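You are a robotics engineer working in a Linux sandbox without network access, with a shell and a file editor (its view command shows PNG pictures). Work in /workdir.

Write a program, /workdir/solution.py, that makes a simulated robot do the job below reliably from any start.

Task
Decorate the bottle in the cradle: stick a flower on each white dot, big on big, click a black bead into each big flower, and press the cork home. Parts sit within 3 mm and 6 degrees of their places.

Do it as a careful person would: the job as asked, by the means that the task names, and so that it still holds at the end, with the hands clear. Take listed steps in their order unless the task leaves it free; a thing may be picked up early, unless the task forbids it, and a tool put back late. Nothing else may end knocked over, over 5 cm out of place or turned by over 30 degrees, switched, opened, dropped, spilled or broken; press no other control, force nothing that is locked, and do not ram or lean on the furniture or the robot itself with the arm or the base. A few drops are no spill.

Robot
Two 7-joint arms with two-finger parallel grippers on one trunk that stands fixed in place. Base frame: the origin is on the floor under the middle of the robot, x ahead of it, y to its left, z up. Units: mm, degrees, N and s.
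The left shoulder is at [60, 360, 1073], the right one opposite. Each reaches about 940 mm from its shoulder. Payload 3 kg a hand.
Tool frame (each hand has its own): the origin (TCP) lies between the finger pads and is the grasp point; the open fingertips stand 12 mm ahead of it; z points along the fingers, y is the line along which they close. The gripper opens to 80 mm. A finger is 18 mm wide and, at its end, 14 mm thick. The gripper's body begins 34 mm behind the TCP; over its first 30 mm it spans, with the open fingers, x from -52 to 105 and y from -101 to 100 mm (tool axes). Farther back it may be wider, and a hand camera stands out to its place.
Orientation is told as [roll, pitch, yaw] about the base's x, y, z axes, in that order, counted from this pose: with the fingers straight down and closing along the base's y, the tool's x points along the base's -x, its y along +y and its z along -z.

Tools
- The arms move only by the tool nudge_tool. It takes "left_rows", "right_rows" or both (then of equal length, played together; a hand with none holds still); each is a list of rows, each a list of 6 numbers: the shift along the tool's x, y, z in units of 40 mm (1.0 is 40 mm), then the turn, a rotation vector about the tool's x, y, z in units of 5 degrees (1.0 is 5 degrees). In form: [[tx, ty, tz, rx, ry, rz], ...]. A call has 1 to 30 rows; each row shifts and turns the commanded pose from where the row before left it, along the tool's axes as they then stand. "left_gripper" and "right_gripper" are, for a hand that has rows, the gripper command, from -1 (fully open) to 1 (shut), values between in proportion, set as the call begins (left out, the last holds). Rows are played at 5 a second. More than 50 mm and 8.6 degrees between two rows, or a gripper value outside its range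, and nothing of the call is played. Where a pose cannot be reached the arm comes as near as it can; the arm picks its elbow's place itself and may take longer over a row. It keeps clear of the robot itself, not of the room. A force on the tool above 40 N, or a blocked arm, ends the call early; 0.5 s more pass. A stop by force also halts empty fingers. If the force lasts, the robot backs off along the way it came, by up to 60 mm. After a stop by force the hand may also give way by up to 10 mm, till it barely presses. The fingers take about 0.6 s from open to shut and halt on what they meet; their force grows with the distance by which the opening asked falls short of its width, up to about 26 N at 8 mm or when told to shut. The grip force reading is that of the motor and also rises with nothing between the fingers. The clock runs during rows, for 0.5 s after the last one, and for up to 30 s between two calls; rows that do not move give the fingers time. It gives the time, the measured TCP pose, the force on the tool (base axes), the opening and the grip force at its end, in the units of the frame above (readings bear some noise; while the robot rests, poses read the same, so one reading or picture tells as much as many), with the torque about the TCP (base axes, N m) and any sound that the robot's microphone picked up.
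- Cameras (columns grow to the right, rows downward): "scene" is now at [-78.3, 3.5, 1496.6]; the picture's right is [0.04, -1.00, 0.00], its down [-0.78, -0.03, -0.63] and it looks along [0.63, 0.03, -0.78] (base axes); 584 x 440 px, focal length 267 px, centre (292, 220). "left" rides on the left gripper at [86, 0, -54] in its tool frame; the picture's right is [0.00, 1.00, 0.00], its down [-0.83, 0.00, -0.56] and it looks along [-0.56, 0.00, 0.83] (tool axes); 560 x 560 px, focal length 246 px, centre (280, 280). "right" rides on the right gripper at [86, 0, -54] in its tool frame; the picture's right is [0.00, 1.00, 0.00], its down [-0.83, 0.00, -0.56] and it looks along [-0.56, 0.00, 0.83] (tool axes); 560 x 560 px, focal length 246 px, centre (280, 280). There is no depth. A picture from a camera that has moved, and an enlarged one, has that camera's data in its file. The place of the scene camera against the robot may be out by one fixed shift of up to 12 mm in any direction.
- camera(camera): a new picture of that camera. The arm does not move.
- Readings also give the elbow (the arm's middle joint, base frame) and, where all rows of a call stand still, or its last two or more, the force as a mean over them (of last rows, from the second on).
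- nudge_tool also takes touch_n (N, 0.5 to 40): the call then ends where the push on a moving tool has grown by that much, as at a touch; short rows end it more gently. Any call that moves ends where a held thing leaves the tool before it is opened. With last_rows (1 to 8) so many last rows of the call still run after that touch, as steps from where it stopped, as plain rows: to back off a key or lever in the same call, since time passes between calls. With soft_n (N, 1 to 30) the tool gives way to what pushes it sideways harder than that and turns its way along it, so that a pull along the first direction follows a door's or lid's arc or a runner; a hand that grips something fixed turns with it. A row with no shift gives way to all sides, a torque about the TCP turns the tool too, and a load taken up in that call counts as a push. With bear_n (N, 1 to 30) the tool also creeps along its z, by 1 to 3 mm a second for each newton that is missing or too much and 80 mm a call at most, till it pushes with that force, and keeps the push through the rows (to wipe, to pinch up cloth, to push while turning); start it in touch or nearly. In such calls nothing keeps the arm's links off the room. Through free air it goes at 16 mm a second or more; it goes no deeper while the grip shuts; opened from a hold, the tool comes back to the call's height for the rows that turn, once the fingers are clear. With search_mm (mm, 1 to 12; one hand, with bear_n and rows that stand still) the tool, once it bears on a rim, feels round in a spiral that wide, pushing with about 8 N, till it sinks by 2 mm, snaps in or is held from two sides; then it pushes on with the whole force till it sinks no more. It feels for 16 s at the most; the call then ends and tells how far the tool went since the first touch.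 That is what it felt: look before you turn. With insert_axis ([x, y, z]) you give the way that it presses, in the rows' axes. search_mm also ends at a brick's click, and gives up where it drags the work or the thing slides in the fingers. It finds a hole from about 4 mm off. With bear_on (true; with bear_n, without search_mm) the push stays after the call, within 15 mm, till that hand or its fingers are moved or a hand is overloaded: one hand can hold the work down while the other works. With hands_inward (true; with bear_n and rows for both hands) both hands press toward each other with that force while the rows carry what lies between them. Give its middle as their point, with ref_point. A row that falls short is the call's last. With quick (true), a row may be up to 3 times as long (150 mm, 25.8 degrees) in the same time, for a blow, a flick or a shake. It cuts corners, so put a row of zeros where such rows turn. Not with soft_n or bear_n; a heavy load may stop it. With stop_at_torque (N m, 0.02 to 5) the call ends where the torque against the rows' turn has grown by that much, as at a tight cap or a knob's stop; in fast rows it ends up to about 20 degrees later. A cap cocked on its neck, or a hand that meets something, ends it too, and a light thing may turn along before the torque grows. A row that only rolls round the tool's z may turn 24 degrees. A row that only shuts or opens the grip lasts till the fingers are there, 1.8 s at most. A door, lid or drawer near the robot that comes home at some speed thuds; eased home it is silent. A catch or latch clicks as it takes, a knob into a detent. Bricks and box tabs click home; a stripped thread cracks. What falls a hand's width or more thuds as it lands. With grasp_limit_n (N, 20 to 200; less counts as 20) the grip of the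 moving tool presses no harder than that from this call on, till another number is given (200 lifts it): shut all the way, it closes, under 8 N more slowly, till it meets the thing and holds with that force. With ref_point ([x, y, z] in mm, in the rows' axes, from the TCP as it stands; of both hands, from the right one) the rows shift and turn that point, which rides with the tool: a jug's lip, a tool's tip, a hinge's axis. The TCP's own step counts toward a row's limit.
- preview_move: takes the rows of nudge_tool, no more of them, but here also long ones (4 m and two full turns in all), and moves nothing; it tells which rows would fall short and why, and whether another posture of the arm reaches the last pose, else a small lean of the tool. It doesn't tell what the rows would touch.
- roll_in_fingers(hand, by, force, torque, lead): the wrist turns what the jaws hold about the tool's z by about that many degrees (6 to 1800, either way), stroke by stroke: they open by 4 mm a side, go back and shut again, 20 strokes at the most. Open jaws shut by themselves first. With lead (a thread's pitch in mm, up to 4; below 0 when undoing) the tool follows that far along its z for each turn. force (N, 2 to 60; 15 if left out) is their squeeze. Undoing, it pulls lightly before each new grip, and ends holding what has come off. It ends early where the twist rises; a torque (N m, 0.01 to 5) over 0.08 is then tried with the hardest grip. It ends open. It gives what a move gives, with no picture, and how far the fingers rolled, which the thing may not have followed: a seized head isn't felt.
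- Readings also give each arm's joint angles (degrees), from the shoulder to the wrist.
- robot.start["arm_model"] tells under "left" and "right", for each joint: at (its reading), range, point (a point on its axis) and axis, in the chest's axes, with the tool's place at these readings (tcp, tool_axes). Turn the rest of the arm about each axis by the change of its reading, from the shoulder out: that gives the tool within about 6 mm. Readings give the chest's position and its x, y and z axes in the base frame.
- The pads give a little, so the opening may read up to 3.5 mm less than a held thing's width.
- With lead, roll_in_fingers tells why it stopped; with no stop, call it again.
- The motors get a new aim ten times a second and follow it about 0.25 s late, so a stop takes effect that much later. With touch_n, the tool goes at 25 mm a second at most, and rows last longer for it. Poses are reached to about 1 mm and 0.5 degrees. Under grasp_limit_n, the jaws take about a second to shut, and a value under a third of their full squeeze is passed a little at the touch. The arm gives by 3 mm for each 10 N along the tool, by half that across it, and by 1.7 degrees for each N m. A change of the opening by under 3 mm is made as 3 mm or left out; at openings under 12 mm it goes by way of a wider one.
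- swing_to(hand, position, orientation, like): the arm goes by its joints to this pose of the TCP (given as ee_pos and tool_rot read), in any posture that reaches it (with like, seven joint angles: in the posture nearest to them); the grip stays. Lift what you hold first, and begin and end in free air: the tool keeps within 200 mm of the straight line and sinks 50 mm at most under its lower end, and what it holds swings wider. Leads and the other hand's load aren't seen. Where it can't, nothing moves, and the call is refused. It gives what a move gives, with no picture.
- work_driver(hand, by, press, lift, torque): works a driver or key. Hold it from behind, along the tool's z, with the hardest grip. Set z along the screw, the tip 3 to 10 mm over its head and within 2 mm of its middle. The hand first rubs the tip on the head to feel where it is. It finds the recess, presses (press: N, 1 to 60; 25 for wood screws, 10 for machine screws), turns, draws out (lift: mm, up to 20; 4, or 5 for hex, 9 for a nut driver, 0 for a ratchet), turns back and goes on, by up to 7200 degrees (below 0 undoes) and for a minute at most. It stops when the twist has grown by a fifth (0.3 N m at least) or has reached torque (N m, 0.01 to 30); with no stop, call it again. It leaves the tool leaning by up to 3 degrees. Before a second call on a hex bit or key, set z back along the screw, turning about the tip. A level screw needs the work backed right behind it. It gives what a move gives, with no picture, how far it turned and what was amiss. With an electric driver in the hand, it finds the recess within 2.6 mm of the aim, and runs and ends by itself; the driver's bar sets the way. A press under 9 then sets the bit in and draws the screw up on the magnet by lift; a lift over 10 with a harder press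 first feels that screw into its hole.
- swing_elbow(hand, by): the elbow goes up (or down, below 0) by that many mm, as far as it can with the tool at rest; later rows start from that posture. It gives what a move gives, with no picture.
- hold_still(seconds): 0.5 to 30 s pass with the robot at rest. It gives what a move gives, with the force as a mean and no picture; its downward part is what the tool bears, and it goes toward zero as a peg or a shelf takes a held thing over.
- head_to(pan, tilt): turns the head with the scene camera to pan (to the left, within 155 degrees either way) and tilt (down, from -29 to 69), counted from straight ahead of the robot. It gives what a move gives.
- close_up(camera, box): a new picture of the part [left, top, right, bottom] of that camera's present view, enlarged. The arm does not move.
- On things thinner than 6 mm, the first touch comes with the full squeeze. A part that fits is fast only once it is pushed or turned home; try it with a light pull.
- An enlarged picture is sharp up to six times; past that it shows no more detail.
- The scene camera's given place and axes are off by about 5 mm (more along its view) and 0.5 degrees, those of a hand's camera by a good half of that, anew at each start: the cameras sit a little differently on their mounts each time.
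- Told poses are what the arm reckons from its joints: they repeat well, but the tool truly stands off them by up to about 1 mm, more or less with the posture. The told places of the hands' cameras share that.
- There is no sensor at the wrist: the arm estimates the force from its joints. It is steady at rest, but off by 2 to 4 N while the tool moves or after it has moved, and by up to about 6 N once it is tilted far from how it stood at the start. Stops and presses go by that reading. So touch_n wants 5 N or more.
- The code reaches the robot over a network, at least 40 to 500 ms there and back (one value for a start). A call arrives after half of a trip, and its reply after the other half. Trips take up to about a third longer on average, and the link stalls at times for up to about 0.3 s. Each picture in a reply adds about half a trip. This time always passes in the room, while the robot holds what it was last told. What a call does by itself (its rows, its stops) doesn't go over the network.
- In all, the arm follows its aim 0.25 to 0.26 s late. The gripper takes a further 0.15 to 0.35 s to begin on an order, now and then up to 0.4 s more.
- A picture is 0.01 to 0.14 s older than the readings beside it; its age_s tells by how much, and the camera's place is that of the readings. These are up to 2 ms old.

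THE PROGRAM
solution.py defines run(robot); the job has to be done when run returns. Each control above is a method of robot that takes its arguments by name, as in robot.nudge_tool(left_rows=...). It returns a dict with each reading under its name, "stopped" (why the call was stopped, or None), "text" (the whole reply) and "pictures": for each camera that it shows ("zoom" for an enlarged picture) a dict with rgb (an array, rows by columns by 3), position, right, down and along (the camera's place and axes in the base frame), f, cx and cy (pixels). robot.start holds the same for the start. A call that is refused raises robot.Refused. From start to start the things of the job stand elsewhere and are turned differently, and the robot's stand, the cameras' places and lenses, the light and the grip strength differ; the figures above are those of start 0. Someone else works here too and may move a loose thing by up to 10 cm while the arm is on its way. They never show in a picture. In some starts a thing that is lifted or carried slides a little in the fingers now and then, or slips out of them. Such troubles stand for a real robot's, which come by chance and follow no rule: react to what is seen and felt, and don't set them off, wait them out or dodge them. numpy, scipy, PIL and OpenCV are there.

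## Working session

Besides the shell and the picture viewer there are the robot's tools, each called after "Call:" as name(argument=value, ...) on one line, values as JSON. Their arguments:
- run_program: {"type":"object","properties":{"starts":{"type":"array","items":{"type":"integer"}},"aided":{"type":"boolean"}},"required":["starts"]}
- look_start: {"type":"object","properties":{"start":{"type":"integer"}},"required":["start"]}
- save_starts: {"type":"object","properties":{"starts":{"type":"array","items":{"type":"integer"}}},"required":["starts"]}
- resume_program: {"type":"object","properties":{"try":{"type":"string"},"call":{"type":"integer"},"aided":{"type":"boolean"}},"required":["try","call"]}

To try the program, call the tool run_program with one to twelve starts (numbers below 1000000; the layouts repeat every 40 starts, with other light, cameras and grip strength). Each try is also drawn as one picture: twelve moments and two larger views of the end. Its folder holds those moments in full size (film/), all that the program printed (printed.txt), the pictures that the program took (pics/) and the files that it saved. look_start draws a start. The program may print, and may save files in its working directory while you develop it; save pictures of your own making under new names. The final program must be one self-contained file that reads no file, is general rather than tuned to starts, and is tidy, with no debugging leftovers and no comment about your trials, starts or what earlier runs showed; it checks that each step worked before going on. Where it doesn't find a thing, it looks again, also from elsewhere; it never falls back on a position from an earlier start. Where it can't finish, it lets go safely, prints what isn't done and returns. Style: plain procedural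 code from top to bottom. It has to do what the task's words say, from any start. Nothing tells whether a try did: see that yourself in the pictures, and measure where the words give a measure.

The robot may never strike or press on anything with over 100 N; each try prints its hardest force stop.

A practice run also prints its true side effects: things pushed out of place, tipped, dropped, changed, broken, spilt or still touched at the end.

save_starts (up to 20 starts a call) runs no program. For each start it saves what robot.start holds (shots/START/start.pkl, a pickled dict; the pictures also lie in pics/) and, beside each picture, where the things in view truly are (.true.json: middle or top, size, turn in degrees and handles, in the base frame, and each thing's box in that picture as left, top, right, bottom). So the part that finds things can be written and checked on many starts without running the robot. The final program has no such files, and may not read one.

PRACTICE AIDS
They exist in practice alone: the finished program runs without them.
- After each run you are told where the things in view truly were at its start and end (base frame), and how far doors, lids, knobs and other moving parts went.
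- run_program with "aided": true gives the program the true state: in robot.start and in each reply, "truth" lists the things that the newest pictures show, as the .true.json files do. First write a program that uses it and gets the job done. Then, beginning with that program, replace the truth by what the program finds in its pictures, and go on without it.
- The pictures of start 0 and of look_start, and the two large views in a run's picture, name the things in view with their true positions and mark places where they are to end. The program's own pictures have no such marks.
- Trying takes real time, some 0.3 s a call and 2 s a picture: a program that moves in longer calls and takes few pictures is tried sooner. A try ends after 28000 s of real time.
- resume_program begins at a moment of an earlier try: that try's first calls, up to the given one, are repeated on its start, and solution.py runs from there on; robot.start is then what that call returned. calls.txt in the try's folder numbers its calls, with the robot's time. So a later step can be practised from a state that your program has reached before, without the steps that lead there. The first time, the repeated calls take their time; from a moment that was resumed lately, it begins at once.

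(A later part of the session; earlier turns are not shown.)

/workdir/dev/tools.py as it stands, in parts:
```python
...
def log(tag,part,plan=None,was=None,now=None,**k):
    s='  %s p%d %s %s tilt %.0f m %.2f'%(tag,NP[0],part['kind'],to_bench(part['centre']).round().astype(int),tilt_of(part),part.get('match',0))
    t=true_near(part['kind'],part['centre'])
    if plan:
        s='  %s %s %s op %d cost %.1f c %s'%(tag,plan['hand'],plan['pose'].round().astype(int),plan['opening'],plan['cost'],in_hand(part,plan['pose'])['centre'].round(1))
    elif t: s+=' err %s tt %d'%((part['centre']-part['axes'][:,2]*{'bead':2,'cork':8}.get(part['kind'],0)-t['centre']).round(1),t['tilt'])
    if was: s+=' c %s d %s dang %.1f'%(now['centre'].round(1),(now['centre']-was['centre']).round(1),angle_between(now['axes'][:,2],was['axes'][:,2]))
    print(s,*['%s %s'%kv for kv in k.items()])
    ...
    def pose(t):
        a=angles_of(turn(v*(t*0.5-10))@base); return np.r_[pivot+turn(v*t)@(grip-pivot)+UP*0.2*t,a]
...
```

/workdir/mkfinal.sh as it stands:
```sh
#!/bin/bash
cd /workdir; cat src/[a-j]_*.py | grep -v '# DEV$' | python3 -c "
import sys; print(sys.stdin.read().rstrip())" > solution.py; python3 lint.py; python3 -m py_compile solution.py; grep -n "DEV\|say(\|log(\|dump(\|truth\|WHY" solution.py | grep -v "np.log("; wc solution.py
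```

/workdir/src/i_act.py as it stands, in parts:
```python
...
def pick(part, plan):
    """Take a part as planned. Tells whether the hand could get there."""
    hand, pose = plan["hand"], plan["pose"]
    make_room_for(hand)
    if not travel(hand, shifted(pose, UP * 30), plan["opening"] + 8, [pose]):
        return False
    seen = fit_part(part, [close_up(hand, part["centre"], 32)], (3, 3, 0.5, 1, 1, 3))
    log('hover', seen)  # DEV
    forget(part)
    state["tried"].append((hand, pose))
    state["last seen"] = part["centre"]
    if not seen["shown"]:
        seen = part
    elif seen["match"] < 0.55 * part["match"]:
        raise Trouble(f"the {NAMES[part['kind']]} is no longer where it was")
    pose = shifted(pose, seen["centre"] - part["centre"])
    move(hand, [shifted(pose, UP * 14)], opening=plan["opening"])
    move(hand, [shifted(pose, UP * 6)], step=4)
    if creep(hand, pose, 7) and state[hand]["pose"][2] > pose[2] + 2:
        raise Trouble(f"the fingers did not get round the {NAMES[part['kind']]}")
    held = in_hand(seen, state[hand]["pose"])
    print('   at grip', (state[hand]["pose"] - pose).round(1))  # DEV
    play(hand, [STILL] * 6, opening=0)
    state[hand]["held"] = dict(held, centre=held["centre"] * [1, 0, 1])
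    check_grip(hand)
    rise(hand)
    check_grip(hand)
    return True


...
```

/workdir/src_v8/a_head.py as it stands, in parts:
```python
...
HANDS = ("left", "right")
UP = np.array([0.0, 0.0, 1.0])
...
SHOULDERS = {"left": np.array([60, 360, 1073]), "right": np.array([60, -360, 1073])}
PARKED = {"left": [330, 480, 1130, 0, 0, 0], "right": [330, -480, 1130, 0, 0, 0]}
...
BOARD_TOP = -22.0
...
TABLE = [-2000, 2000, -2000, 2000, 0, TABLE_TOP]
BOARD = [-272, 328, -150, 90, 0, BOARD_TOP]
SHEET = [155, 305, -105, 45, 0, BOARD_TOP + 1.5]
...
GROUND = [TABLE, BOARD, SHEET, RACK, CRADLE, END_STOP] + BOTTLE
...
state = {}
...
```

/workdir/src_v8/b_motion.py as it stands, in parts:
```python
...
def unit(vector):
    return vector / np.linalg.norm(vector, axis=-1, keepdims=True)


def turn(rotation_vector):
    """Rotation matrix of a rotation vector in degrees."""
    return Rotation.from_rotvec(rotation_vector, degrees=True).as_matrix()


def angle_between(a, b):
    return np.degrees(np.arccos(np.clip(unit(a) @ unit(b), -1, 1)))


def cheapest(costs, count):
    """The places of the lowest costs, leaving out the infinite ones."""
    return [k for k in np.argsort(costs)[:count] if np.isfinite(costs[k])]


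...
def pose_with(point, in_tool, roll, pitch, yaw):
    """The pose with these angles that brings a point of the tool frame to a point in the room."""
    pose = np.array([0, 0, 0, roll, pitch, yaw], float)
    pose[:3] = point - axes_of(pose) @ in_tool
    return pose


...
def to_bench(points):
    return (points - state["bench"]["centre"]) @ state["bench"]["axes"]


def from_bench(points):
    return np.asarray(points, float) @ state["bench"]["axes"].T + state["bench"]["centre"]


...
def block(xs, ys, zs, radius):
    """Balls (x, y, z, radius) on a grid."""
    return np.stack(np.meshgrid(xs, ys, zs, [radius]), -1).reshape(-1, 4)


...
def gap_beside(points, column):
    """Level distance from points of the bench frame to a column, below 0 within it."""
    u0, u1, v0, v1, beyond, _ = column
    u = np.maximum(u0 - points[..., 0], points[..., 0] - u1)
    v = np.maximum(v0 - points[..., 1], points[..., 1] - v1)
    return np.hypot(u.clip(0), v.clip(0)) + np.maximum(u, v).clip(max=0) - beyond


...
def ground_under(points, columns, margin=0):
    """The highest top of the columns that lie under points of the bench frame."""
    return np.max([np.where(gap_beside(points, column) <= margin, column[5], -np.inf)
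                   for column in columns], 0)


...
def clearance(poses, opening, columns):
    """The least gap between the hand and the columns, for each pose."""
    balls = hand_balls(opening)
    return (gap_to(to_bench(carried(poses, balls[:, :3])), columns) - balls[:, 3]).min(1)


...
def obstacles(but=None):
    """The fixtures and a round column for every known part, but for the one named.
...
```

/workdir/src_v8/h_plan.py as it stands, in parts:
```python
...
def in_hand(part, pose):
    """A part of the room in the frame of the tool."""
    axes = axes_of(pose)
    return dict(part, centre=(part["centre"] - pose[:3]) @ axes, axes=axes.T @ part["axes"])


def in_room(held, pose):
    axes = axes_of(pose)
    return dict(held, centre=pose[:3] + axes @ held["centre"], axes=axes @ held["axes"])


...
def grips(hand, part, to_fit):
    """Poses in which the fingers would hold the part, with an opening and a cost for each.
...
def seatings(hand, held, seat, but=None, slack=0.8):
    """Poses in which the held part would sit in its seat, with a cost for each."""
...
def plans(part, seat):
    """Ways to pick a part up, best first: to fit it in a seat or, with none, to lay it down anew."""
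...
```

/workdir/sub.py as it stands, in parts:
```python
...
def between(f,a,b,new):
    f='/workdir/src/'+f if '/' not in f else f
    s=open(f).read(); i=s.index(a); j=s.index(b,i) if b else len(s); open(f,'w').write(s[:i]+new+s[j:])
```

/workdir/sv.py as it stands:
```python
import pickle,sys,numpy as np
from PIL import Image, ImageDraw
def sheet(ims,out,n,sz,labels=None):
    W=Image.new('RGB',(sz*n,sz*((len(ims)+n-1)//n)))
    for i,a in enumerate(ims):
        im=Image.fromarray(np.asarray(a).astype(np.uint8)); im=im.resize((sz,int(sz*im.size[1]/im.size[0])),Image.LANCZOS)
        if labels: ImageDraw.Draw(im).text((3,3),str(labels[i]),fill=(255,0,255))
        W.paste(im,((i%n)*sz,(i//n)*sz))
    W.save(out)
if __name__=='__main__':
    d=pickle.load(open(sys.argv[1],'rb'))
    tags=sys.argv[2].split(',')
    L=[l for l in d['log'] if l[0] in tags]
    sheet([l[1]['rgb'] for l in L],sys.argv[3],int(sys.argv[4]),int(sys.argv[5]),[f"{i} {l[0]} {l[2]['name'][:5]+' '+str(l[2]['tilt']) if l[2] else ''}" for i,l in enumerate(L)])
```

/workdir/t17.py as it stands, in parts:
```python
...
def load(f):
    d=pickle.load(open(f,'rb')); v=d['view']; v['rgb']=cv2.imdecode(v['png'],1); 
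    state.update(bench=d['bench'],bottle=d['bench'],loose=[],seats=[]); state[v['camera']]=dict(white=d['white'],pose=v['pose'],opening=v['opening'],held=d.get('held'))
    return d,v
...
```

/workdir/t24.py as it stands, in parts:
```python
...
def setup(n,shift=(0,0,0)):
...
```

```bash
cd /workdir; cat lib.py; grep -l "plans(" t*.py; ls shots | tr '\n' ' '; cat $(grep -l "plans(" t*.py | sort -V | tail -1); grep -n "loose\|^SEAT" runs/052_start34/log.txt | cut -c1-400 | head -30
```

```text
import glob,pickle,sys
src=''.join(open(f).read() for f in sorted(glob.glob('/workdir/src/[a-z]_*.py')))
exec(compile(src,'src','exec'),globals())
from sv import sheet
TN={'big resin flower':'big','small resin flower':'small','centre bead':'bead','bottle cork':'cork'}
def surveys():
    return [(f.split('/')[-2],pickle.load(open(f,'rb'))) for f in sorted(glob.glob('/workdir/runs/*/survey.pkl'))]
t24.py
0 1 10 11 12 13 14 15 16 17 18 19 2 20 21 22 23 24 25 26 27 28 29 3 30 31 32 33 34 35 36 37 38 39 4 5 6 7 8 9 import pickle,re,glob,sys,json,numpy as np
src=''.join(open(f).read() for f in sorted(glob.glob('src/[a-j]_*.py')))
exec(src)
class R: pass
DOTS=[('big',-14.3,-21.6),('big',-0.3,23.3),('big',31.8,-7.5),('small',46.6,27.3),('small',66.6,-25.7),('small',79.1,8.4)]
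def setup(n,shift=(0,0,0)):
    r=R(); r.start=pickle.load(open('shots/%d/start.pkl'%n,'rb')); state['robot']=r
    T=json.load(open(glob.glob('shots/%d/pics/*scene.true.json'%n)[0]))
    T=T['things'] if isinstance(T,dict) and 'things' in T else T
    b=[t for t in T if t['name']=='stem-painted bottle'][0]
    bench={'kind':'bottle','centre':np.array(b['centre'])+shift,'axes':turn(UP*(b['yaw']-90))}
    state.update(bench=bench,bottle=bench,loose=[],tried=[],hands=list(HANDS))
    for h in HANDS: state[h]={'pose':np.array(PARKED[h],float),'held':None}
    seats=[{'kind':k,'centre':from_bench([u,v,22]),'axes':np.eye(3),'hands':list(HANDS),'part':{'kind':k,'centre':from_bench([u,v,26.5]),'axes':np.eye(3),'sure':9,'match':1}} for k,u,v in DOTS]
    beads=[{'kind':'bead','under':s,'hands':list(HANDS),'axes':np.eye(3),'centre':s['centre']+UP*9,'part':None} for s in seats[:3]]
    beads.sort(key=lambda seat: -to_bench(seat["centre"])[1])
    state['seats']=seats+beads
    return bench,beads
if __name__=='__main__':
  for n in map(int,sys.argv[1:]):
    bench,beads=setup(n)
    out=[]
    for seat in beads:
        way=unit((SHOULDERS['left']-from_bench([-60,-100,-16]))*[1,1,0])
        part={'kind':'bead','centre':from_bench([-60,-100,-16.2]),'axes':np.c_[UP,np.cross(way,UP),way],'sure':9,'match':1}
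        state['loose']=[part]
        P=plans(part,seat)
        out.append(' '.join('%s%d:%.1f'%(p['hand'][0],p['pose'][4],p['cost']) for p in P[:3]) or 'NONE')
        seat['part']={'kind':'bead','centre':seat['centre']+UP*3.9,'axes':np.eye(3),'sure':9,'match':1}
    print(n,bench['centre'].round(),round(np.degrees(np.arctan2(*bench['axes'][1::-1,0]))),' | '.join(out),flush=True)
41:loose [('small', [-62.0, -131.0]), ('cork', [-222.0, 7.0]), ('small', [19.0, -130.0]), ('bead', [-143.0, 66.0]), ('bead', [-60.0, -83.0]), ('bead', [-130.0, -73.0]), ('big', [158.0, -160.0]), ('big', [140.0, -20.0]), ('big', [151.0, 40.0]), ('small', [208.0, 30.0])]
42:SEAT big [-14. -22.  22.] try 0 t 125
54:SEAT big [-14. -22.  22.] try 1 t 179
67:SEAT big [ 0. 23. 22.] try 0 t 211
87:SEAT big [ 0. 23. 22.] try 1 t 301
99:SEAT big [ 0. 23. 22.] try 2 t 342
112:SEAT big [32. -8. 22.] try 0 t 376
129:SEAT big [32. -9. 22.] try 1 t 451
144:SEAT small [47. 27. 22.] try 0 t 497
159:SEAT small [47. 27. 22.] try 1 t 545
176:SEAT small [ 67. -26.  22.] try 0 t 580
192:SEAT small [ 67. -26.  22.] try 1 t 634
209:SEAT small [79.  8. 22.] try 0 t 664
228:SEAT small [79.  8. 22.] try 1 t 723
247:SEAT bead [ 0. 22. 31.] try 0 t 764
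288:SEAT bead [ 0. 21. 31.] try 1 t 1059
307:SEAT bead [-0. 22. 31.] try 2 t 1116
325:SEAT big [ 0. 23. 22.] try 0 t 1142
344:SEAT bead [33. -8. 31.] try 0 t 1172
390:SEAT bead [33. -9. 31.] try 1 t 1441
435:SEAT bead [33. -9. 31.] try 2 t 1712
478:SEAT bead [33. -9. 31.] try 3 t 1987
497:SEAT big [33. -8. 22.] try 0 t 2011
518:SEAT bead [-14. -22.  31.] try 0 t 2046
550:SEAT small [47. 27. 22.] try 2 t 2205
571:SEAT bead [-13. -22.  30.] try 1 t 2236
590:SEAT big [-13. -23.  22.] try 0 t 2258
611:SEAT cork [-102.   -1.   -0.] try 0 t 2287
```

```bash
cd /workdir; cat > t28.py <<'EOF'
from t24 import *
import time
n=int(sys.argv[1])
bench,beads=setup(n)
beads[0]['part']={'kind':'bead','centre':beads[0]['centre']+UP*3.9,'axes':np.eye(3),'sure':9,'match':1}
seat=beads[1]
for u,v in [(120,-102),(180,-40),(-60,-100),(-160,-40),(40,-110),(240,-60)]:
    out=[]
    t=time.time()
    for a in range(-180,180,30):
        way=np.array([np.cos(np.radians(a)),np.sin(np.radians(a)),0])
        part={'kind':'bead','centre':from_bench([u,v,-16.2+1.5*(u>150)]),'axes':np.c_[UP,np.cross(way,UP),way],'sure':9,'match':1}
        state['loose']=[part]
        P=plans(part,seat)
        out.append('%d:'%a+('%s%d/%.1f'%(P[0]['hand'][0],P[0]['pose'][4],P[0]['cost']) if P else '-'))
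    c=from_bench([u,v,0])
    print((u,v),c.round(),[round(np.degrees(np.arctan2(*(SHOULDERS[h]-c)[1::-1]))) for h in HANDS],' '.join(out),'%.1fs'%((time.time()-t)/12),flush=True)
EOF
python3 t28.py 34
```

```text
(120, -102) [ 538. -116.  791.] [135, -153] -180:l-10/5.0 -150:l-10/3.7 -120:l-10/4.1 -90:r-10/4.4 -60:l-10/3.9 -30:l-10/3.8 0:- 30:l-10/5.1 60:- 90:- 120:l-10/3.6 150:- 0.5s
(180, -40) [ 624. -115.  791.] [140, -156] -180:- -150:l-15/6.2 -120:l-10/4.0 -90:r-10/4.3 -60:l-10/4.3 -30:l-10/4.2 0:l-10/4.0 30:- 60:l-10/5.2 90:l-10/5.1 120:- 150:l-10/3.6 0.5s
(-60, -100) [412.  13. 791.] [135, -133] -180:l-10/3.6 -150:l-10/3.8 -120:l-10/4.1 -90:l-10/5.8 -60:- -30:- 0:- 30:- 60:- 90:- 120:l-10/5.2 150:l-10/3.6 0.5s
(-160, -40) [384. 126. 791.] [144, -124] -180:l-10/3.8 -150:l-10/3.9 -120:l-10/4.1 -90:l-10/4.4 -60:l-10/4.0 -30:- 0:l-10/3.9 30:l-10/3.9 60:l-10/4.0 90:l-10/4.0 120:l-10/4.1 150:l-10/4.0 0.6s
(40, -110) [476. -65. 791.] [134, -145] -180:l-10/4.2 -150:l-10/3.7 -120:l-10/4.1 -90:l-10/4.3 -60:- -30:- 0:- 30:- 60:- 90:- 120:- 150:- 0.4s
(240, -60) [ 652. -171.  791.] [138, -162] -180:l-10/3.8 -150:l-10/4.2 -120:r-10/4.3 -90:r-10/4.3 -60:r-10/4.3 -30:r-10/4.4 0:r-10/4.4 30:r-10/4.6 60:l-10/4.5 90:l-10/3.9 120:l-10/3.8 150:l-10/3.8 0.6s
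```

```bash
cd /workdir; cat > t29.py <<'EOF'
from t24 import *
bench,beads=setup(34)
beads[0]['part']={'kind':'bead','centre':beads[0]['centre']+UP*3.9,'axes':np.eye(3),'sure':9,'match':1}
seat=beads[1]
for (u,v),a in [((120,-102),120),((120,-102),140),((120,-102),150),((180,-40),-180),((180,-40),120),((180,-40),30),((-160,-40),-30)]:
    way=np.array([np.cos(np.radians(a)),np.sin(np.radians(a)),0])
    part={'kind':'bead','centre':from_bench([u,v,-16.2+1.5*(u>150)]),'axes':np.c_[UP,np.cross(way,UP),way],'sure':9,'match':1}
    state['loose']=[part]
    print((u,v),a)
    for hand in HANDS:
        poses,op,costs=grips(hand,part,True)
        for k in cheapest(costs,300):
            held=in_hand(part,poses[k]); lean=np.degrees(np.arctan2(*held["axes"][::2, 2]))
            if abs(lean)>95 and abs(lean)<112 or abs(poses[k][4]+10)<6:
                e=seatings(hand,held,seat,part)[1].min(initial=np.inf)
                print('   ',hand,poses[k][3:].round(),'lean %.1f'%lean,'c',held['centre'].round(1),'cost %.1f'%costs[k],'onward %.1f'%e)
EOF
python3 t29.py | awk '!/lean -?[0-8][0-9]\./' | head -90
```

```text
(120, -102) 120
    left [  0.  -5. -60.] lean 95.0 c [-4.3 -0.   8. ] cost 2.2 onward inf
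    left [  0. -10. -60.] lean 100.0 c [-5.3 -0.   9.3] cost 2.5 onward 1.1
    left [   0.   10. -240.] lean -100.0 c [5.3 0.  9.3] cost 2.8 onward inf
    left [  0. -15. -60.] lean 105.0 c [-4.8 -0.  10.4] cost 3.4 onward 1.0
    left [  0.  -5. -69.] lean 95.0 c [-4.3  0.   8. ] cost 3.7 onward inf
    left [   0.   15. -240.] lean -105.0 c [ 4.8  0.  10.4] cost 3.7 onward inf
    left [  0.  -5. -51.] lean 95.0 c [-4.3 -0.   8. ] cost 3.7 onward inf
    left [   0.   10. -249.] lean -100.0 c [ 5.3 -0.   9.3] cost 4.3 onward inf
    left [   0.   15. -249.] lean -105.0 c [ 4.8 -0.  10.4] cost 5.1 onward inf
    left [   0.   20. -249.] lean -110.0 c [ 5.5 -0.  11.8] cost 6.3 onward inf
    left [  0.  15. 111.] lean -105.0 c [ 4.8 -0.  10.4] cost 6.4 onward inf
    left [  0.  20. 111.] lean -110.0 c [ 5.5 -0.  11.8] cost 6.9 onward inf
    right [  0.  -5. -60.] lean 95.0 c [-4.3 -0.   8. ] cost 2.3 onward inf
    right [  0.  10. 120.] lean -100.0 c [5.3 0.  9.3] cost 2.5 onward inf
    right [  0. -10. -60.] lean 100.0 c [-5.3 -0.   9.3] cost 2.7 onward 1.9
    right [  0.  15. 120.] lean -105.0 c [ 4.8  0.  10.4] cost 3.4 onward inf
    right [  0. -15. -60.] lean 105.0 c [-4.8 -0.  10.4] cost 3.7 onward 1.4
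    right [  0.  -5. -51.] lean 95.0 c [-4.3 -0.   8. ] cost 3.8 onward inf
    right [  0.  -5. -69.] lean 95.0 c [-4.3  0.   8. ] cost 3.9 onward inf
    right [  0.  10. 111.] lean -100.0 c [ 5.3 -0.   9.3] cost 4.0 onward inf
    right [  0.  15. 111.] lean -105.0 c [ 4.8 -0.  10.4] cost 4.7 onward inf
    right [  0.  20. 111.] lean -110.0 c [ 5.5 -0.  11.8] cost 6.0 onward inf
(120, -102) 140
(120, -102) 150
(180, -40) -180
    left [ 0. -5. -9.] lean 95.0 c [-4.3  0.   8. ] cost 3.7 onward inf
    right [ 0. -5. -9.] lean 95.0 c [-4.3  0.   8. ] cost 3.5 onward inf
(180, -40) 120
    left [   0.   10. -240.] lean -100.0 c [5.3 0.  9.3] cost 2.9 onward inf
    left [   0.   15. -240.] lean -105.0 c [ 4.8  0.  10.4] cost 3.6 onward inf
    left [   0.   10. -231.] lean -100.0 c [5.3 0.  9.3] cost 4.2 onward inf
    left [   0.   10. -249.] lean -100.0 c [ 5.3 -0.   9.3] cost 4.5 onward inf
    left [   0.   15. -231.] lean -105.0 c [ 4.8  0.  10.4] cost 5.0 onward inf
    left [   0.   15. -249.] lean -105.0 c [ 4.8 -0.  10.4] cost 5.2 onward inf
    right [  0.  10. 120.] lean -100.0 c [5.3 0.  9.3] cost 2.5 onward inf
    right [  0.  15. 120.] lean -105.0 c [ 4.8  0.  10.4] cost 3.3 onward inf
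    right [  0.  10. 111.] lean -100.0 c [ 5.3 -0.   9.3] cost 3.9 onward inf
    right [  0.  10. 129.] lean -100.0 c [5.3 0.  9.3] cost 3.9 onward inf
    right [  0.  15. 111.] lean -105.0 c [ 4.8 -0.  10.4] cost 4.7 onward inf
    right [  0.  15. 129.] lean -105.0 c [ 4.8  0.  10.4] cost 4.7 onward inf
(180, -40) 30
(-160, -40) -30
    left [  0.  10. -30.] lean -100.0 c [ 5.3 -0.   9.3] cost 2.6 onward inf
    left [   0.   -5. -210.] lean 95.0 c [-4.3 -0.   8. ] cost 2.6 onward inf
    left [  0.  15. -30.] lean -105.0 c [ 4.8 -0.  10.4] cost 3.3 onward inf
    left [  0.  10. -21.] lean -100.0 c [5.3 0.  9.3] cost 4.0 onward inf
    left [   0.   -5. -201.] lean 95.0 c [-4.3 -0.   8. ] cost 4.0 onward inf
    left [  0.  10. -39.] lean -100.0 c [ 5.3 -0.   9.3] cost 4.0 onward inf
    left [   0.   -5. -219.] lean 95.0 c [-4.3  0.   8. ] cost 4.1 onward inf
    left [  0.  15. -21.] lean -105.0 c [ 4.8  0.  10.4] cost 4.8 onward inf
    right [  0.  -5. 150.] lean 95.0 c [-4.3 -0.   8. ] cost 2.3 onward inf
    right [  0.  10. -30.] lean -100.0 c [ 5.3 -0.   9.3] cost 2.5 onward inf
    right [  0.  15. -30.] lean -105.0 c [ 4.8 -0.  10.4] cost 3.3 onward inf
    right [  0.  -5. 141.] lean 95.0 c [-4.3  0.   8. ] cost 3.8 onward inf
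    right [  0.  -5. 159.] lean 95.0 c [-4.3 -0.   8. ] cost 3.8 onward inf
    right [  0.  10. -21.] lean -100.0 c [5.3 0.  9.3] cost 3.9 onward inf
    right [  0.  10. -39.] lean -100.0 c [ 5.3 -0.   9.3] cost 4.0 onward inf
    right [  0.  15. -21.] lean -105.0 c [ 4.8  0.  10.4] cost 4.7 onward inf
```

```bash
cd /workdir; python3 - <<'EOF'
import glob,re,collections
C=collections.Counter()
for f in sorted(glob.glob('runs/04[79]_*/log.txt')+glob.glob('runs/05[12]_*/log.txt')):
    out=[]
    for blk in open(f).read().split('SEAT ')[1:]:
        kind=blk.split()[0]; n=len(re.findall(r'  stage .*\n(?:.*(?:park|swing|swung).*\n)*  hover',blk)); 
        if 'hover' in blk:
            C[kind,n]+=1
            if n>1: out.append('%s%d'%(kind,n)+str(re.findall(r'fit p\d+ \w+ \[ *(-?\d+) +(-?\d+)',blk)[:5]).replace("'",""))
    if out: print(f[5:-8],*out)
print(sorted(C.items()))
EOF
```

```text
047_start10 bead2[(-35, -80), (118, -97), (123, -100)]
047_start7 bead2[(-233, 50), (-227, 5), (116, -97), (-58, -100)]
049_start40 bead2[(-164, -170), (-38, -155), (-164, -170), (118, -101), (122, -101)]
049_start58 bead2[(-253, -3), (-227, 3), (119, -102), (120, -100)]
051_start40 bead2[(-165, -170), (118, -100), (118, -100)]
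052_start27 bead3[(-46, -98), (-64, -110), (-60, -100), (-61, -99)]
052_start29 bead2[(-146, -166), (-58, -104), (-61, -99)]
052_start34 bead6[(-59, -83), (120, -103), (179, -38), (179, -41), (120, -101)] bead6[(120, -101), (120, -105), (181, -40), (180, -41), (120, -101)] bead6[(119, -101), (119, -101), (178, -39), (180, -39), (181, -41)] bead5[(120, -104), (180, -39), (120, -102), (180, -40), (180, -40)] bead2[(-129, -74), (118, -106), (-160, -41)]
052_start36 bead2[(-197, 59), (-226, 6), (121, -101), (-58, -98)]
052_start38 bead2[(-126, -8), (118, -99), (77, -137), (180, -80)]
[(('bead', 0), 51), (('bead', 1), 29), (('bead', 2), 9), (('bead', 3), 1), (('bead', 5), 1), (('bead', 6), 3), (('big', 0), 98), (('cork', 0), 40), (('small', 0), 97)]
```

```bash
cd /workdir; cat > /tmp/e.py <<'EOF'
from sub import *
between('h_plan.py','def layings(hand, held, but=None):','''    poses = np.array([pose_with(spot, held["centre"], 0, pitch, yaw)''','''def free_spot(hand, but):
    """A spot on the board with room for a part and for the hand that is to take it up again."""
    columns = [column for column in obstacles(but) if column not in (TABLE, BOARD, SHEET)]
    spots = block(np.arange(-180, 281, 20), np.arange(-100, 41, 20), [BOARD_TOP], 0)[:, :3]
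    spots[:, 2] = ground_under(spots, GROUND)
    room = np.min([gap_beside(spots, column) for column in columns], 0)
    room = np.minimum(room, 25 + np.abs(gap_beside(spots, SHEET)))
    spots = from_bench(spots)
    x, y, _ = (spots - SHOULDERS[hand]).T
    regrips = np.c_[spots + 13 * UP, 0 * x, 0 * x - 10, np.degrees(np.arctan2(y, x))]
    cramped = clearance(regrips, 17, columns) < 5
    used = sum(np.linalg.norm(spots - pose[:3], axis=1) < 40 for _, pose in state["tried"])
    reaches = {side: np.linalg.norm(spots - SHOULDERS[side], axis=1) for side in HANDS}
    unhandy = np.abs(reaches[hand] - 680) / 2 + (np.maximum(*reaches.values()) - 780).clip(0)
    return spots[np.argmax(6 * room.clip(max=50) - unhandy - 150 * cramped - 40 * used)]


def layings(hand, held, but=None):
    """Poses that would lay the held part on a free spot of the board, ready for a better grip."""
    spot = free_spot(hand, but)
''')
EOF
PYTHONPATH=/workdir python3 /tmp/e.py
cat > t30.py <<'EOF'
from t24 import *
rng=np.random.default_rng(0)
seen=set()
for n in range(40):
    bench,beads=setup(n)
    key=tuple((bench['centre']/8).round())+(round(bench['axes'][0,0],1),)
    if key in seen: continue
    seen.add(key)
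    out=[]
    for i,seat in enumerate(beads):
        others=[{'kind':'bead','centre':from_bench([rng.uniform(-200,-50),rng.uniform(-130,-20)*(1 if rng.random()<.7 else -0.5),-16.2]),'axes':turn([90,0,0]),'sure':9} for _ in range(2-i)]
        for hand in HANDS:
            state['loose']=list(others)
            spot=free_spot(hand,None)
            way=unit((SHOULDERS[hand]-spot)*[1,1,0])
            part={'kind':'bead','centre':spot+UP*5.8,'axes':np.c_[UP,np.cross(way,UP),way],'sure':9,'match':1}
            state['loose']=others+[part]
            P=plans(part,seat); tag=''
            if not P:
                for o in beads[i+1:]:
                    P=P or plans(part,o); tag='v'
            out.append('%s(%d,%d)%s'%(hand[0],*to_bench(spot)[:2].round(),tag+P[0]['hand'][0] if P else 'NONE'))
        seat['part']={'kind':'bead','centre':seat['centre']+UP*3.9,'axes':np.eye(3),'sure':9,'match':1}
    print(n,bench['centre'][:2].round(),round(np.degrees(np.arctan2(*bench['axes'][1::-1,0]))),' '.join(out),flush=True)
EOF
python3 t30.py
```

```text
0 [560.  76.] -45 l(180,-80)l r(120,-100)l l(180,-80)l r(120,-100)l l(180,-80)l r(120,-100)l
1 [596.  41.] -45 l(-160,-40)l r(120,-100)l l(-140,40)l r(120,-100)l l(-160,-40)l r(120,-100)lTraceback (most recent call last):
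  File "/workdir/t30.py", line 5, in <module>
    bench,beads=setup(n)
                ~~~~~^^^
  File "/workdir/t24.py", line 10, in setup
    b=[t for t in T if t['name']=='stem-painted bottle'][0]
      ~~~~~~~~~~~~~~~~~~~~~~~~~~~~~~~~~~~~~~~~~~~~~~~~~~^^^
IndexError: list index out of range
```

```bash
cd /workdir; python3 - <<'EOF'
s=open('t24.py').read()
s=s.replace("""    T=json.load(open(glob.glob('shots/%d/pics/*scene.true.json'%n)[0]))
    T=T['things'] if isinstance(T,dict) and 'things' in T else T
""","""    T=[json.load(open(f)) for f in glob.glob('shots/%d/pics/*.true.json'%n)]
    T=sum([t['things'] if isinstance(t,dict) else t for t in T],[])
""")
open('t24.py','w').write(s)
s=open('t30.py').read()
s=s.replace("    bench,beads=setup(n)\n","    try: bench,beads=setup(n)\n    except IndexError: print(n,'no bottle'); continue\n")
s=s.replace("""            way=unit((SHOULDERS[hand]-spot)*[1,1,0])
""","""            held={'kind':'bead','centre':np.array([0,0,7.3]),'axes':turn([0,rng.choice([85,-85,95,-95]),0])}
            state[hand]['pose']=np.r_[from_bench([rng.uniform(-200,250),-100,20]),0,0,rng.uniform(-180,90)]
            poses,costs=layings(hand,held)
            way=unit(in_room(held,poses[np.argmin(costs)])['axes'][:,2]*[1,1,0])
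            state[hand]['pose']=np.array(PARKED[hand],float)
            dev=angle_between(way,(SHOULDERS[hand]-spot)*[1,1,0])
""")
s=s.replace("'%s(%d,%d)%s'%(hand[0],*to_bench(spot)[:2].round(),","'%s(%d,%d)%d%s'%(hand[0],*to_bench(spot)[:2].round(),dev,")
open('t30.py','w').write(s)
EOF
python3 t30.py
```

```text
0 [560.  76.] -45 l(180,-80)0l r(120,-100)8l l(180,-80)0l r(120,-100)8l l(180,-80)0l r(120,-100)11r
1 [596.  41.] -45 l(-160,-40)9l r(120,-100)4l l(-160,-40)9l r(120,-100)4l l(-160,-40)9l r(120,-100)15l
2 no bottle
3 [666. -30.] -45 l(-140,40)6l r(-60,-100)8l l(-140,40)6l r(-60,-100)8r l(-160,-40)6l r(-160,-40)1l
4 [631.   5.] -45 l(-60,-100)0l r(-60,-100)3l l(-160,-40)7l r(-160,-40)6l l(-160,-40)7l r(-160,-40)6l
5 [631. -65.] -45 l(-140,-40)1l r(-160,-40)1l l(-160,-40)1l r(-160,-40)1r l(-160,-40)1l r(-160,-40)1r
6 [560.   5.] -45 l(-160,-40)3l r(120,-100)2l l(-140,40)7l r(120,-100)17l l(-160,-40)3l r(120,-100)17l
7 [600.   7.] -90 l(-60,-100)6l r(180,-60)1l l(-60,-100)6l r(180,-60)1r l(-60,-100)6l r(180,-60)1r
8 [525.  41.] -45 l(180,-80)3l r(120,-100)7l l(180,-80)3l r(120,-100)12l l(180,-80)3l r(120,-100)7l
9 [560. 147.] -45 l(180,-80)5l r(-60,-100)11l l(180,-80)5l r(-60,-100)11l l(180,-80)5l r(-60,-100)11r
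10 [596. 111.] -45 l(-160,-40)2l r(-60,-100)6l l(180,-80)4l r(-60,-100)6l l(-160,-40)2l r(-60,-100)6l
11 [596. -30.] -45 l(-60,-100)4l r(-60,-100)4l l(-120,-40)1l r(-60,-100)4l l(-160,-40)2l r(-160,-40)6l
16 [750. -43.] -90 l(-60,-100)10vl r(120,-100)1vr l(-60,-100)10l r(120,-100)1r l(-60,-100)10r r(120,-100)18r
23 [550.  57.] -90 l(200,-80)9l r(200,20)3l l(200,-80)10l r(200,20)3r l(200,-80)10l r(200,20)3r
24 [700. 207.] -90 l(200,-80)7l r(280,-80)7l l(200,-80)7r r(280,-80)7r l(200,-80)7l r(280,-80)7l
27 [700.   7.] -90 l(-160,-40)2l r(120,-100)4l l(-60,-100)8l r(120,-100)4r l(-60,-100)8l r(120,-100)4r
29 [631.  76.] -45 l(-160,-40)4l r(120,-100)5l l(-160,-40)4l r(-60,-100)1l l(-160,-40)4l r(-60,-100)1l
31 [850.  57.] -90 l(-60,-100)0vl r(120,-100)3vr l(-60,-100)0l r(120,-100)3r l(-60,-100)0l r(120,-100)3r
38 [525. 112.] -45 l(180,-80)1l r(200,-80)6l l(180,-80)1l r(200,-80)6l l(180,-80)1l r(200,-80)6l
39 [800. -93.] -90 l(-60,-100)8vr r(120,-100)7vr l(-60,-100)8r r(120,-100)12r l(-60,-100)8r r(120,-100)7r
```

```bash
cd /workdir; grep -B7 "^# ! fill" runs/052_start38/log.txt | grep -v " seat p\|parked\|swung\|swing" | cut -c1-170; grep -A25 "^# ! put_aside" runs/052_start38/log.txt | grep -v " seat p\|parked\|swung\|swing" | cut -c1-170; sed -n 1,125p src/f_parts.py
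```

```text
SEAT small [47. 27. 22.] try 0 t 424
  fit p53 small [131 -23 -17] tilt 3 m 0.80 err [-0.1  0.7  0.2] tt 0
  plan left [600   3 781   0   0 -45] op 23 cost 2.2 c [0.  0.5 8.2]
  hover p55 small [131 -23 -17] tilt 0 m 0.44 err [-0.   0.7  0.2] tt 0
the small flower is no longer where it was
# ! fill: the small flower is no longer where it was
--
SEAT small [48. 27. 22.] try 1 t 460
  fit p59 small [131 -23 -17] tilt 3 m 0.80 err [0.  0.8 0.3] tt 0
  plan right [600   3 781   0   0 -45] op 23 cost 2.7 c [0.  0.5 8.2]
  hover p61 small [131 -24 -18] tilt 0 m 0.40 err [-0.1 -0.   0.2] tt 0
the small flower is no longer where it was
# ! fill: the small flower is no longer where it was
--
SEAT small [ 68. -26.  22.] try 0 t 576
  fit p75 small [213 -21 -16] tilt 1 m 0.78 err [-0.2 -0.1  0.1] tt 0
  plan right [660 -53 783   0   0 122] op 23 cost 1.9 c [0.  0.5 8.2]
  hover p77 small [213 -21 -16] tilt 0 m 0.00 err [47.8 78.9  1. ] tt 5
the small flower is no longer where it was
# ! fill: the small flower is no longer where it was
--
  fit p138 bead [-235   74  -15] tilt 91 m 0.84 err [-0.8 -0.2  0.3] tt 90
  plan left [ 416  334  783    0  -10 -150] op 17 cost 3.7 c [-5.4 -0.   9.1]
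  hover p140 bead [-235   73  -16] tilt 90 m 0.83 err [-1.7 -0.8 -0.2] tt 90
   at grip [ 0.1 -0.2 -0.2 -0.3  0.   0.1]
   STOP stopped in row 5 (left hand): the held thing left the tool; the commanded pose is now the measured one
the left arm was stopped: stopped in row 5 (left hand): the held thing left the tool; the commanded pose is now the measured one
# ! fill: the left arm was stopped: stopped in row 5 (left hand): the held thing left the tool; the 
--
  fit p146 bead [-217  144  -22] tilt 54 m 0.87 err [-0.   0.6  0.3] tt 56
  plan left [ 464  366  775    0   15 -164] op 17 cost 4.2 c [6.5 0.  9.6]
  hover p148 bead [-218  143  -23] tilt 54 m 0.83 err [-0.8  0.3 -0.8] tt 56
   at grip [ 0.5 -0.2  0.2  0.  -0.2 -0.1]
  held p149 bead [-19 -43  57] tilt 0 m 0.61 err [-0.5 -0.1 -0.5] tt 2 c [6.1 0.  9.6] d [-0.  0. -0.] dang 0.3
  hole p150 big [-14 -23  26] tilt 2 m 0.48 err [-1.9 -0.3 -0.3] tt 0 off [0.53 0.24 0.  ] r 2.91 seen 0.5
the hole of the flower is not where it was
# ! fill: the hole of the flower is not where it was
# ! put_aside: the bead is not between the fingers
  check p141 [ 0.2  0.3 -0. ] yaw -0.1 misfit 0.28 paint 0.99 left [  8  26  16 100   5  83  23]
   TRUE bottle [ 0.9 -0.1  0.3] tilt 90 yaw 45.0
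SEAT bead [-13. -21.  30.] try 1 t 1201
  fit p146 bead [-217  144  -22] tilt 54 m 0.87 err [-0.   0.6  0.3] tt 56
  plan left [ 464  366  775    0   15 -164] op 17 cost 4.2 c [6.5 0.  9.6]
  hover p148 bead [-218  143  -23] tilt 54 m 0.83 err [-0.8  0.3 -0.8] tt 56
   at grip [ 0.5 -0.2  0.2  0.  -0.2 -0.1]
  held p149 bead [-19 -43  57] tilt 0 m 0.61 err [-0.5 -0.1 -0.5] tt 2 c [6.1 0.  9.6] d [-0.  0. -0.] dang 0.3
  hole p150 big [-14 -23  26] tilt 2 m 0.48 err [-1.9 -0.3 -0.3] tt 0 off [0.53 0.24 0.  ] r 2.91 seen 0.5
the hole of the flower is not where it was
# ! fill: the hole of the flower is not where it was
# ---------------------------------------------------------------- seeing the parts

def true_colours(view):
    """Red, green and blue of a hand camera's picture, without the camera's colour cast."""
    white = state[view["camera"]]["white"].astype(np.float32)
    return smooth_colours(view, 1.2) / white[:, None, None] + 2


def shade_of(view, family):
    """A picture in which parts of a family are darker than what lies round them."""
    if family not in view:
        red, green, blue = true_colours(view)
        if family == "rims":
            shade = 0.25 * np.sqrt(np.dstack([red, green, blue]))
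        elif family == "flower":
            shade = 3 * np.clip(blue / green + np.abs(red / green - 1.12) / 2, 0.3, 1)
        elif family == "bead":
            shade = 0.35 * np.sqrt(np.abs(red - blue) + np.abs(red - green) + 0.5 * green)
        else:
            shade = (5 * np.clip(green / red, 0.72, 0.86) + 0.8 * np.log(green)
                     + 2 * np.clip(blue / red - 1.3, 0, 1))
        view[family] = shade
    return view[family]


def hidden_by_hand(view):
    """A mask of the fingers and the gripper's body in a hand camera's picture."""
    if "hidden" not in view:
        inner = view["opening"] / 2
        boxes = [block([-30, 33], [-100, 100], [-60, -33], 0)]
        for side in (-1, 1):
            boxes.append(block([-9.5, 9.5], side * (inner + np.array([0, 15])), [-8, 12.5], 0))
            boxes.append(block([-12, 12], side * (inner + np.array([0, 30])), [-34, -8], 0))
        corners = [view["pose"][:3] + box[:, :3] @ axes_of(view["pose"]).T for box in boxes]
        view["hidden"] = np.any([filled(view, pixels_of(view, box), 3) for box in corners], 0)
    return view["hidden"]


def silhouette(part, view):
    """Points of a part that lie on its outline in a view, and the outward normals there."""
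    points, normals = [], []
    covered = hidden_by_hand(view).astype(np.uint8)
    for piece in SHAPES[part["kind"]][:1 if part.get("sunk") else None]:
        piece = piece @ part["axes"].T + part["centre"]
        flat = pixels_of(view, piece)
        hull = cv2.convexHull(flat.astype(np.float32), returnPoints=False)[:, 0]
        cv2.fillConvexPoly(covered, np.round(8 * flat[hull] - 4).astype(np.int32), 1, shift=3)
        loop = np.r_[hull, hull[0]]
        run = np.r_[0, np.linalg.norm(np.diff(flat[loop], axis=0), axis=1).cumsum()]
        marks = np.arange(0, run[-1], 0.6 * scale_at(view, part["centre"]))
        points.append(np.transpose([np.interp(marks, run, piece[loop, k]) for k in range(3)]))
        rim = pixels_of(view, points[-1])
        normals.append(unit(np.roll(rim, -1, 0) - np.roll(rim, 1, 0))[:, ::-1] * [1, -1])
    points, normals = np.vstack(points), np.vstack(normals)
    covered[[0, -1]] = covered[:, [0, -1]] = 1
    beside = (pixels_of(view, points) + 3 * normals).astype(int).clip(0, len(covered) - 1)
    free = (covered[beside[:, 1], beside[:, 0]] == 0) & ~screened(points, view["eye"])
    return points[free], normals[free]


def rims(part, view):
    """Points on the round edges of a bead's or cork's head that face a view, and normals there."""
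    profile = np.array(HEADS[part["kind"]])
    sides = np.diff(np.vstack([profile[0] * [0, 1], profile, profile[-1] * [0, 1]]), axis=0)
    faces = revolved(unit(sides[:, ::-1] * [1, -1]), 60).reshape(-1, 60, 3) @ part["axes"].T
    points = revolved(profile, 60).reshape(-1, 60, 3) @ part["axes"].T + part["centre"]
    sights = unit(view["eye"] - points)
    facing = np.maximum((faces[:-1] * sights).sum(2), (faces[1:] * sights).sum(2)) > 0.05
    flat = pixels_of(view, points)
    normals = unit(np.roll(flat, -1, 1) - np.roll(flat, 1, 1))[..., ::-1] * [1, -1]
    at = flat.astype(int).clip(0, len(view["rgb"]) - 1)
    free = facing & ~hidden_by_hand(view)[at[..., 1], at[..., 0]]
    return points[free], normals[free]


def edges_near(part, view, reach):
    """For each point of the outline: how far outside it the picture's edge lies, and how clear
    that edge is; and how the point moves outward with each shift and turn of the part."""
    by_rims = part.get("gripped") and part["kind"] in HEADS
    points, normals = rims(part, view) if by_rims else silhouette(part, view)
    if len(points) < 3:
        return np.zeros(0), np.zeros(0), np.zeros((0, 6))
    offsets = np.arange(-reach - 0.3, reach + 0.31, 0.1)
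    across = normals[:, None] * offsets[:, None] * scale_at(view, part["centre"])
    shades = sample(shade_of(view, "rims" if by_rims else FAMILY[part["kind"]]),
                    pixels_of(view, points)[:, None] + across)
    shades = cv2.GaussianBlur(shades, (0, 1), 1.5)
    rises = shades[:, 6:] - shades[:, :-6]
    if by_rims:
        rises = np.linalg.norm(rises, axis=2)
    elif part["kind"] == "bead":
        rises = np.maximum(rises, -0.5 * rises)
    best = (rises * (1 - 0.5 * (offsets[3:-3] / reach) ** 2)).argmax(1)
    clear = np.clip(rises[np.arange(len(best)), best] / 0.3, 0, 1)
    sights = (points - view["eye"]) @ view["axes"]
    slant = -(normals * sights[:, :2]).sum(1) / sights[:, 2]
    outward = np.c_[normals, slant] @ view["axes"].T
    levers = np.radians(np.cross(points - part["centre"], outward))
    return offsets[3:-3][best], clear, np.c_[outward, levers]


def fit_part(part, views, doubt=(5, 5, 5, 30, 30, 30), axes=np.eye(6),
             reaches=(3, 2.4, 1.8, 1.2, 0.8, 0.6)):
    """Move a part till its outline lies on the edges in the views.

    `doubt` tells how far it may be off along and about the given axes. The result has a
    "match", the share of its outline that is borne out by an edge, and tells if it is "shown".
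    """
    basis = axes * doubt
    moved = np.zeros(6)
    for reach in reaches:
        found = [edges_near(part, view, reach) for view in views]
        misses, clear, slopes = [np.concatenate(column) for column in zip(*found)]
        slopes, change = slopes @ basis, np.zeros(6)
        for _ in range(3):
            weights = 3 * clear / (1 + (3 * (misses - slopes @ change) / reach) ** 2) / reach
            change = np.linalg.solve((slopes.T * weights) @ slopes + np.eye(6),
                                     (slopes.T * weights) @ misses - moved)
        moved += change
        step = basis @ change
        part = dict(part, centre=part["centre"] + step[:3], axes=turn(step[3:]) @ part["axes"])
    agreement = clear * np.exp(-((misses - slopes @ change) / 0.25) ** 2)
    return dict(part, match=agreement.sum() / max(len(agreement), 20), shown=len(agreement) > 25)
```

```bash
cd /workdir; python3 - <<'EOF'
import glob,re,numpy as np
R=[]
for f in sorted(glob.glob('runs/04[3-9]_*/log.txt')+glob.glob('runs/05[12]_*/log.txt')):
    m=None
    for l in open(f):
        a=re.match(r'  (fit|hover) p\d+ (\w+) .* m ([\d.]+) err \[(.*?)\]',l)
        if a:
            if a[1]=='fit': m=float(a[3])
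            elif m: R.append((float(a[3])/m,float(a[3]),np.linalg.norm(np.array(a[4].split(),float)[:2]),a[2],f[5:-8]))
R.sort()
print(len(R))
for r in R[:32]: print('%.2f %.2f err %.1f %s %s'%r)
print('large err, high ratio'); 
for r in R:
    if r[2]>3 and r[0]>0.3: print('%.2f %.2f err %.1f %s %s'%r)
EOF
```

```text
705
0.00 0.00 err 1.0 bead 052_start29
0.00 0.00 err 92.2 small 052_start38
0.01 0.01 err 51.7 big 049_start19
0.03 0.03 err 60.9 bead 043_start39
0.04 0.04 err 79.3 big 049_start58
0.05 0.04 err 85.4 big 043_start13
0.06 0.05 err 60.6 bead 044_start39
0.50 0.40 err 0.1 small 052_start38
0.55 0.44 err 0.7 small 052_start38
0.56 0.47 err 0.6 bead 047_start39
0.61 0.53 err 2.3 bead 043_start39
0.63 0.58 err 0.9 small 045_start10
0.65 0.54 err 0.8 bead 051_start25
0.66 0.40 err 0.6 small 044_start7
0.66 0.55 err 0.2 small 043_start9
0.67 0.59 err 0.5 big 045_start4
0.67 0.57 err 0.9 bead 043_start16
0.68 0.60 err 1.0 big 045_start8
0.69 0.61 err 0.4 big 045_start3
0.69 0.55 err 0.3 big 052_start34
0.69 0.59 err 0.7 bead 052_start32
0.70 0.59 err 0.9 bead 044_start39
0.71 0.63 err 1.4 bead 043_start16
0.71 0.60 err 0.1 bead 043_start16
0.72 0.48 err 1.2 small 047_start7
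0.72 0.64 err 1.5 cork 049_start20
0.72 0.62 err 2.5 bead 045_start15
0.73 0.63 err 0.7 small 049_start22
0.74 0.64 err 0.2 bead 051_start23
0.74 0.67 err 1.4 bead 043_start16
0.76 0.57 err 0.8 small 047_start24
0.76 0.65 err 0.5 bead 044_start5
large err, high ratio
0.99 0.66 err 3.2 bead 049_start20
```

```bash
cd /workdir; sed -i 's/seen\["match"\] < 0.55 \* part/seen["match"] < 0.4 * part/' src/i_act.py; ./mkfinal.sh; ./mk.sh ex23
```

```text
 1999 11320 90252 solution.py
```

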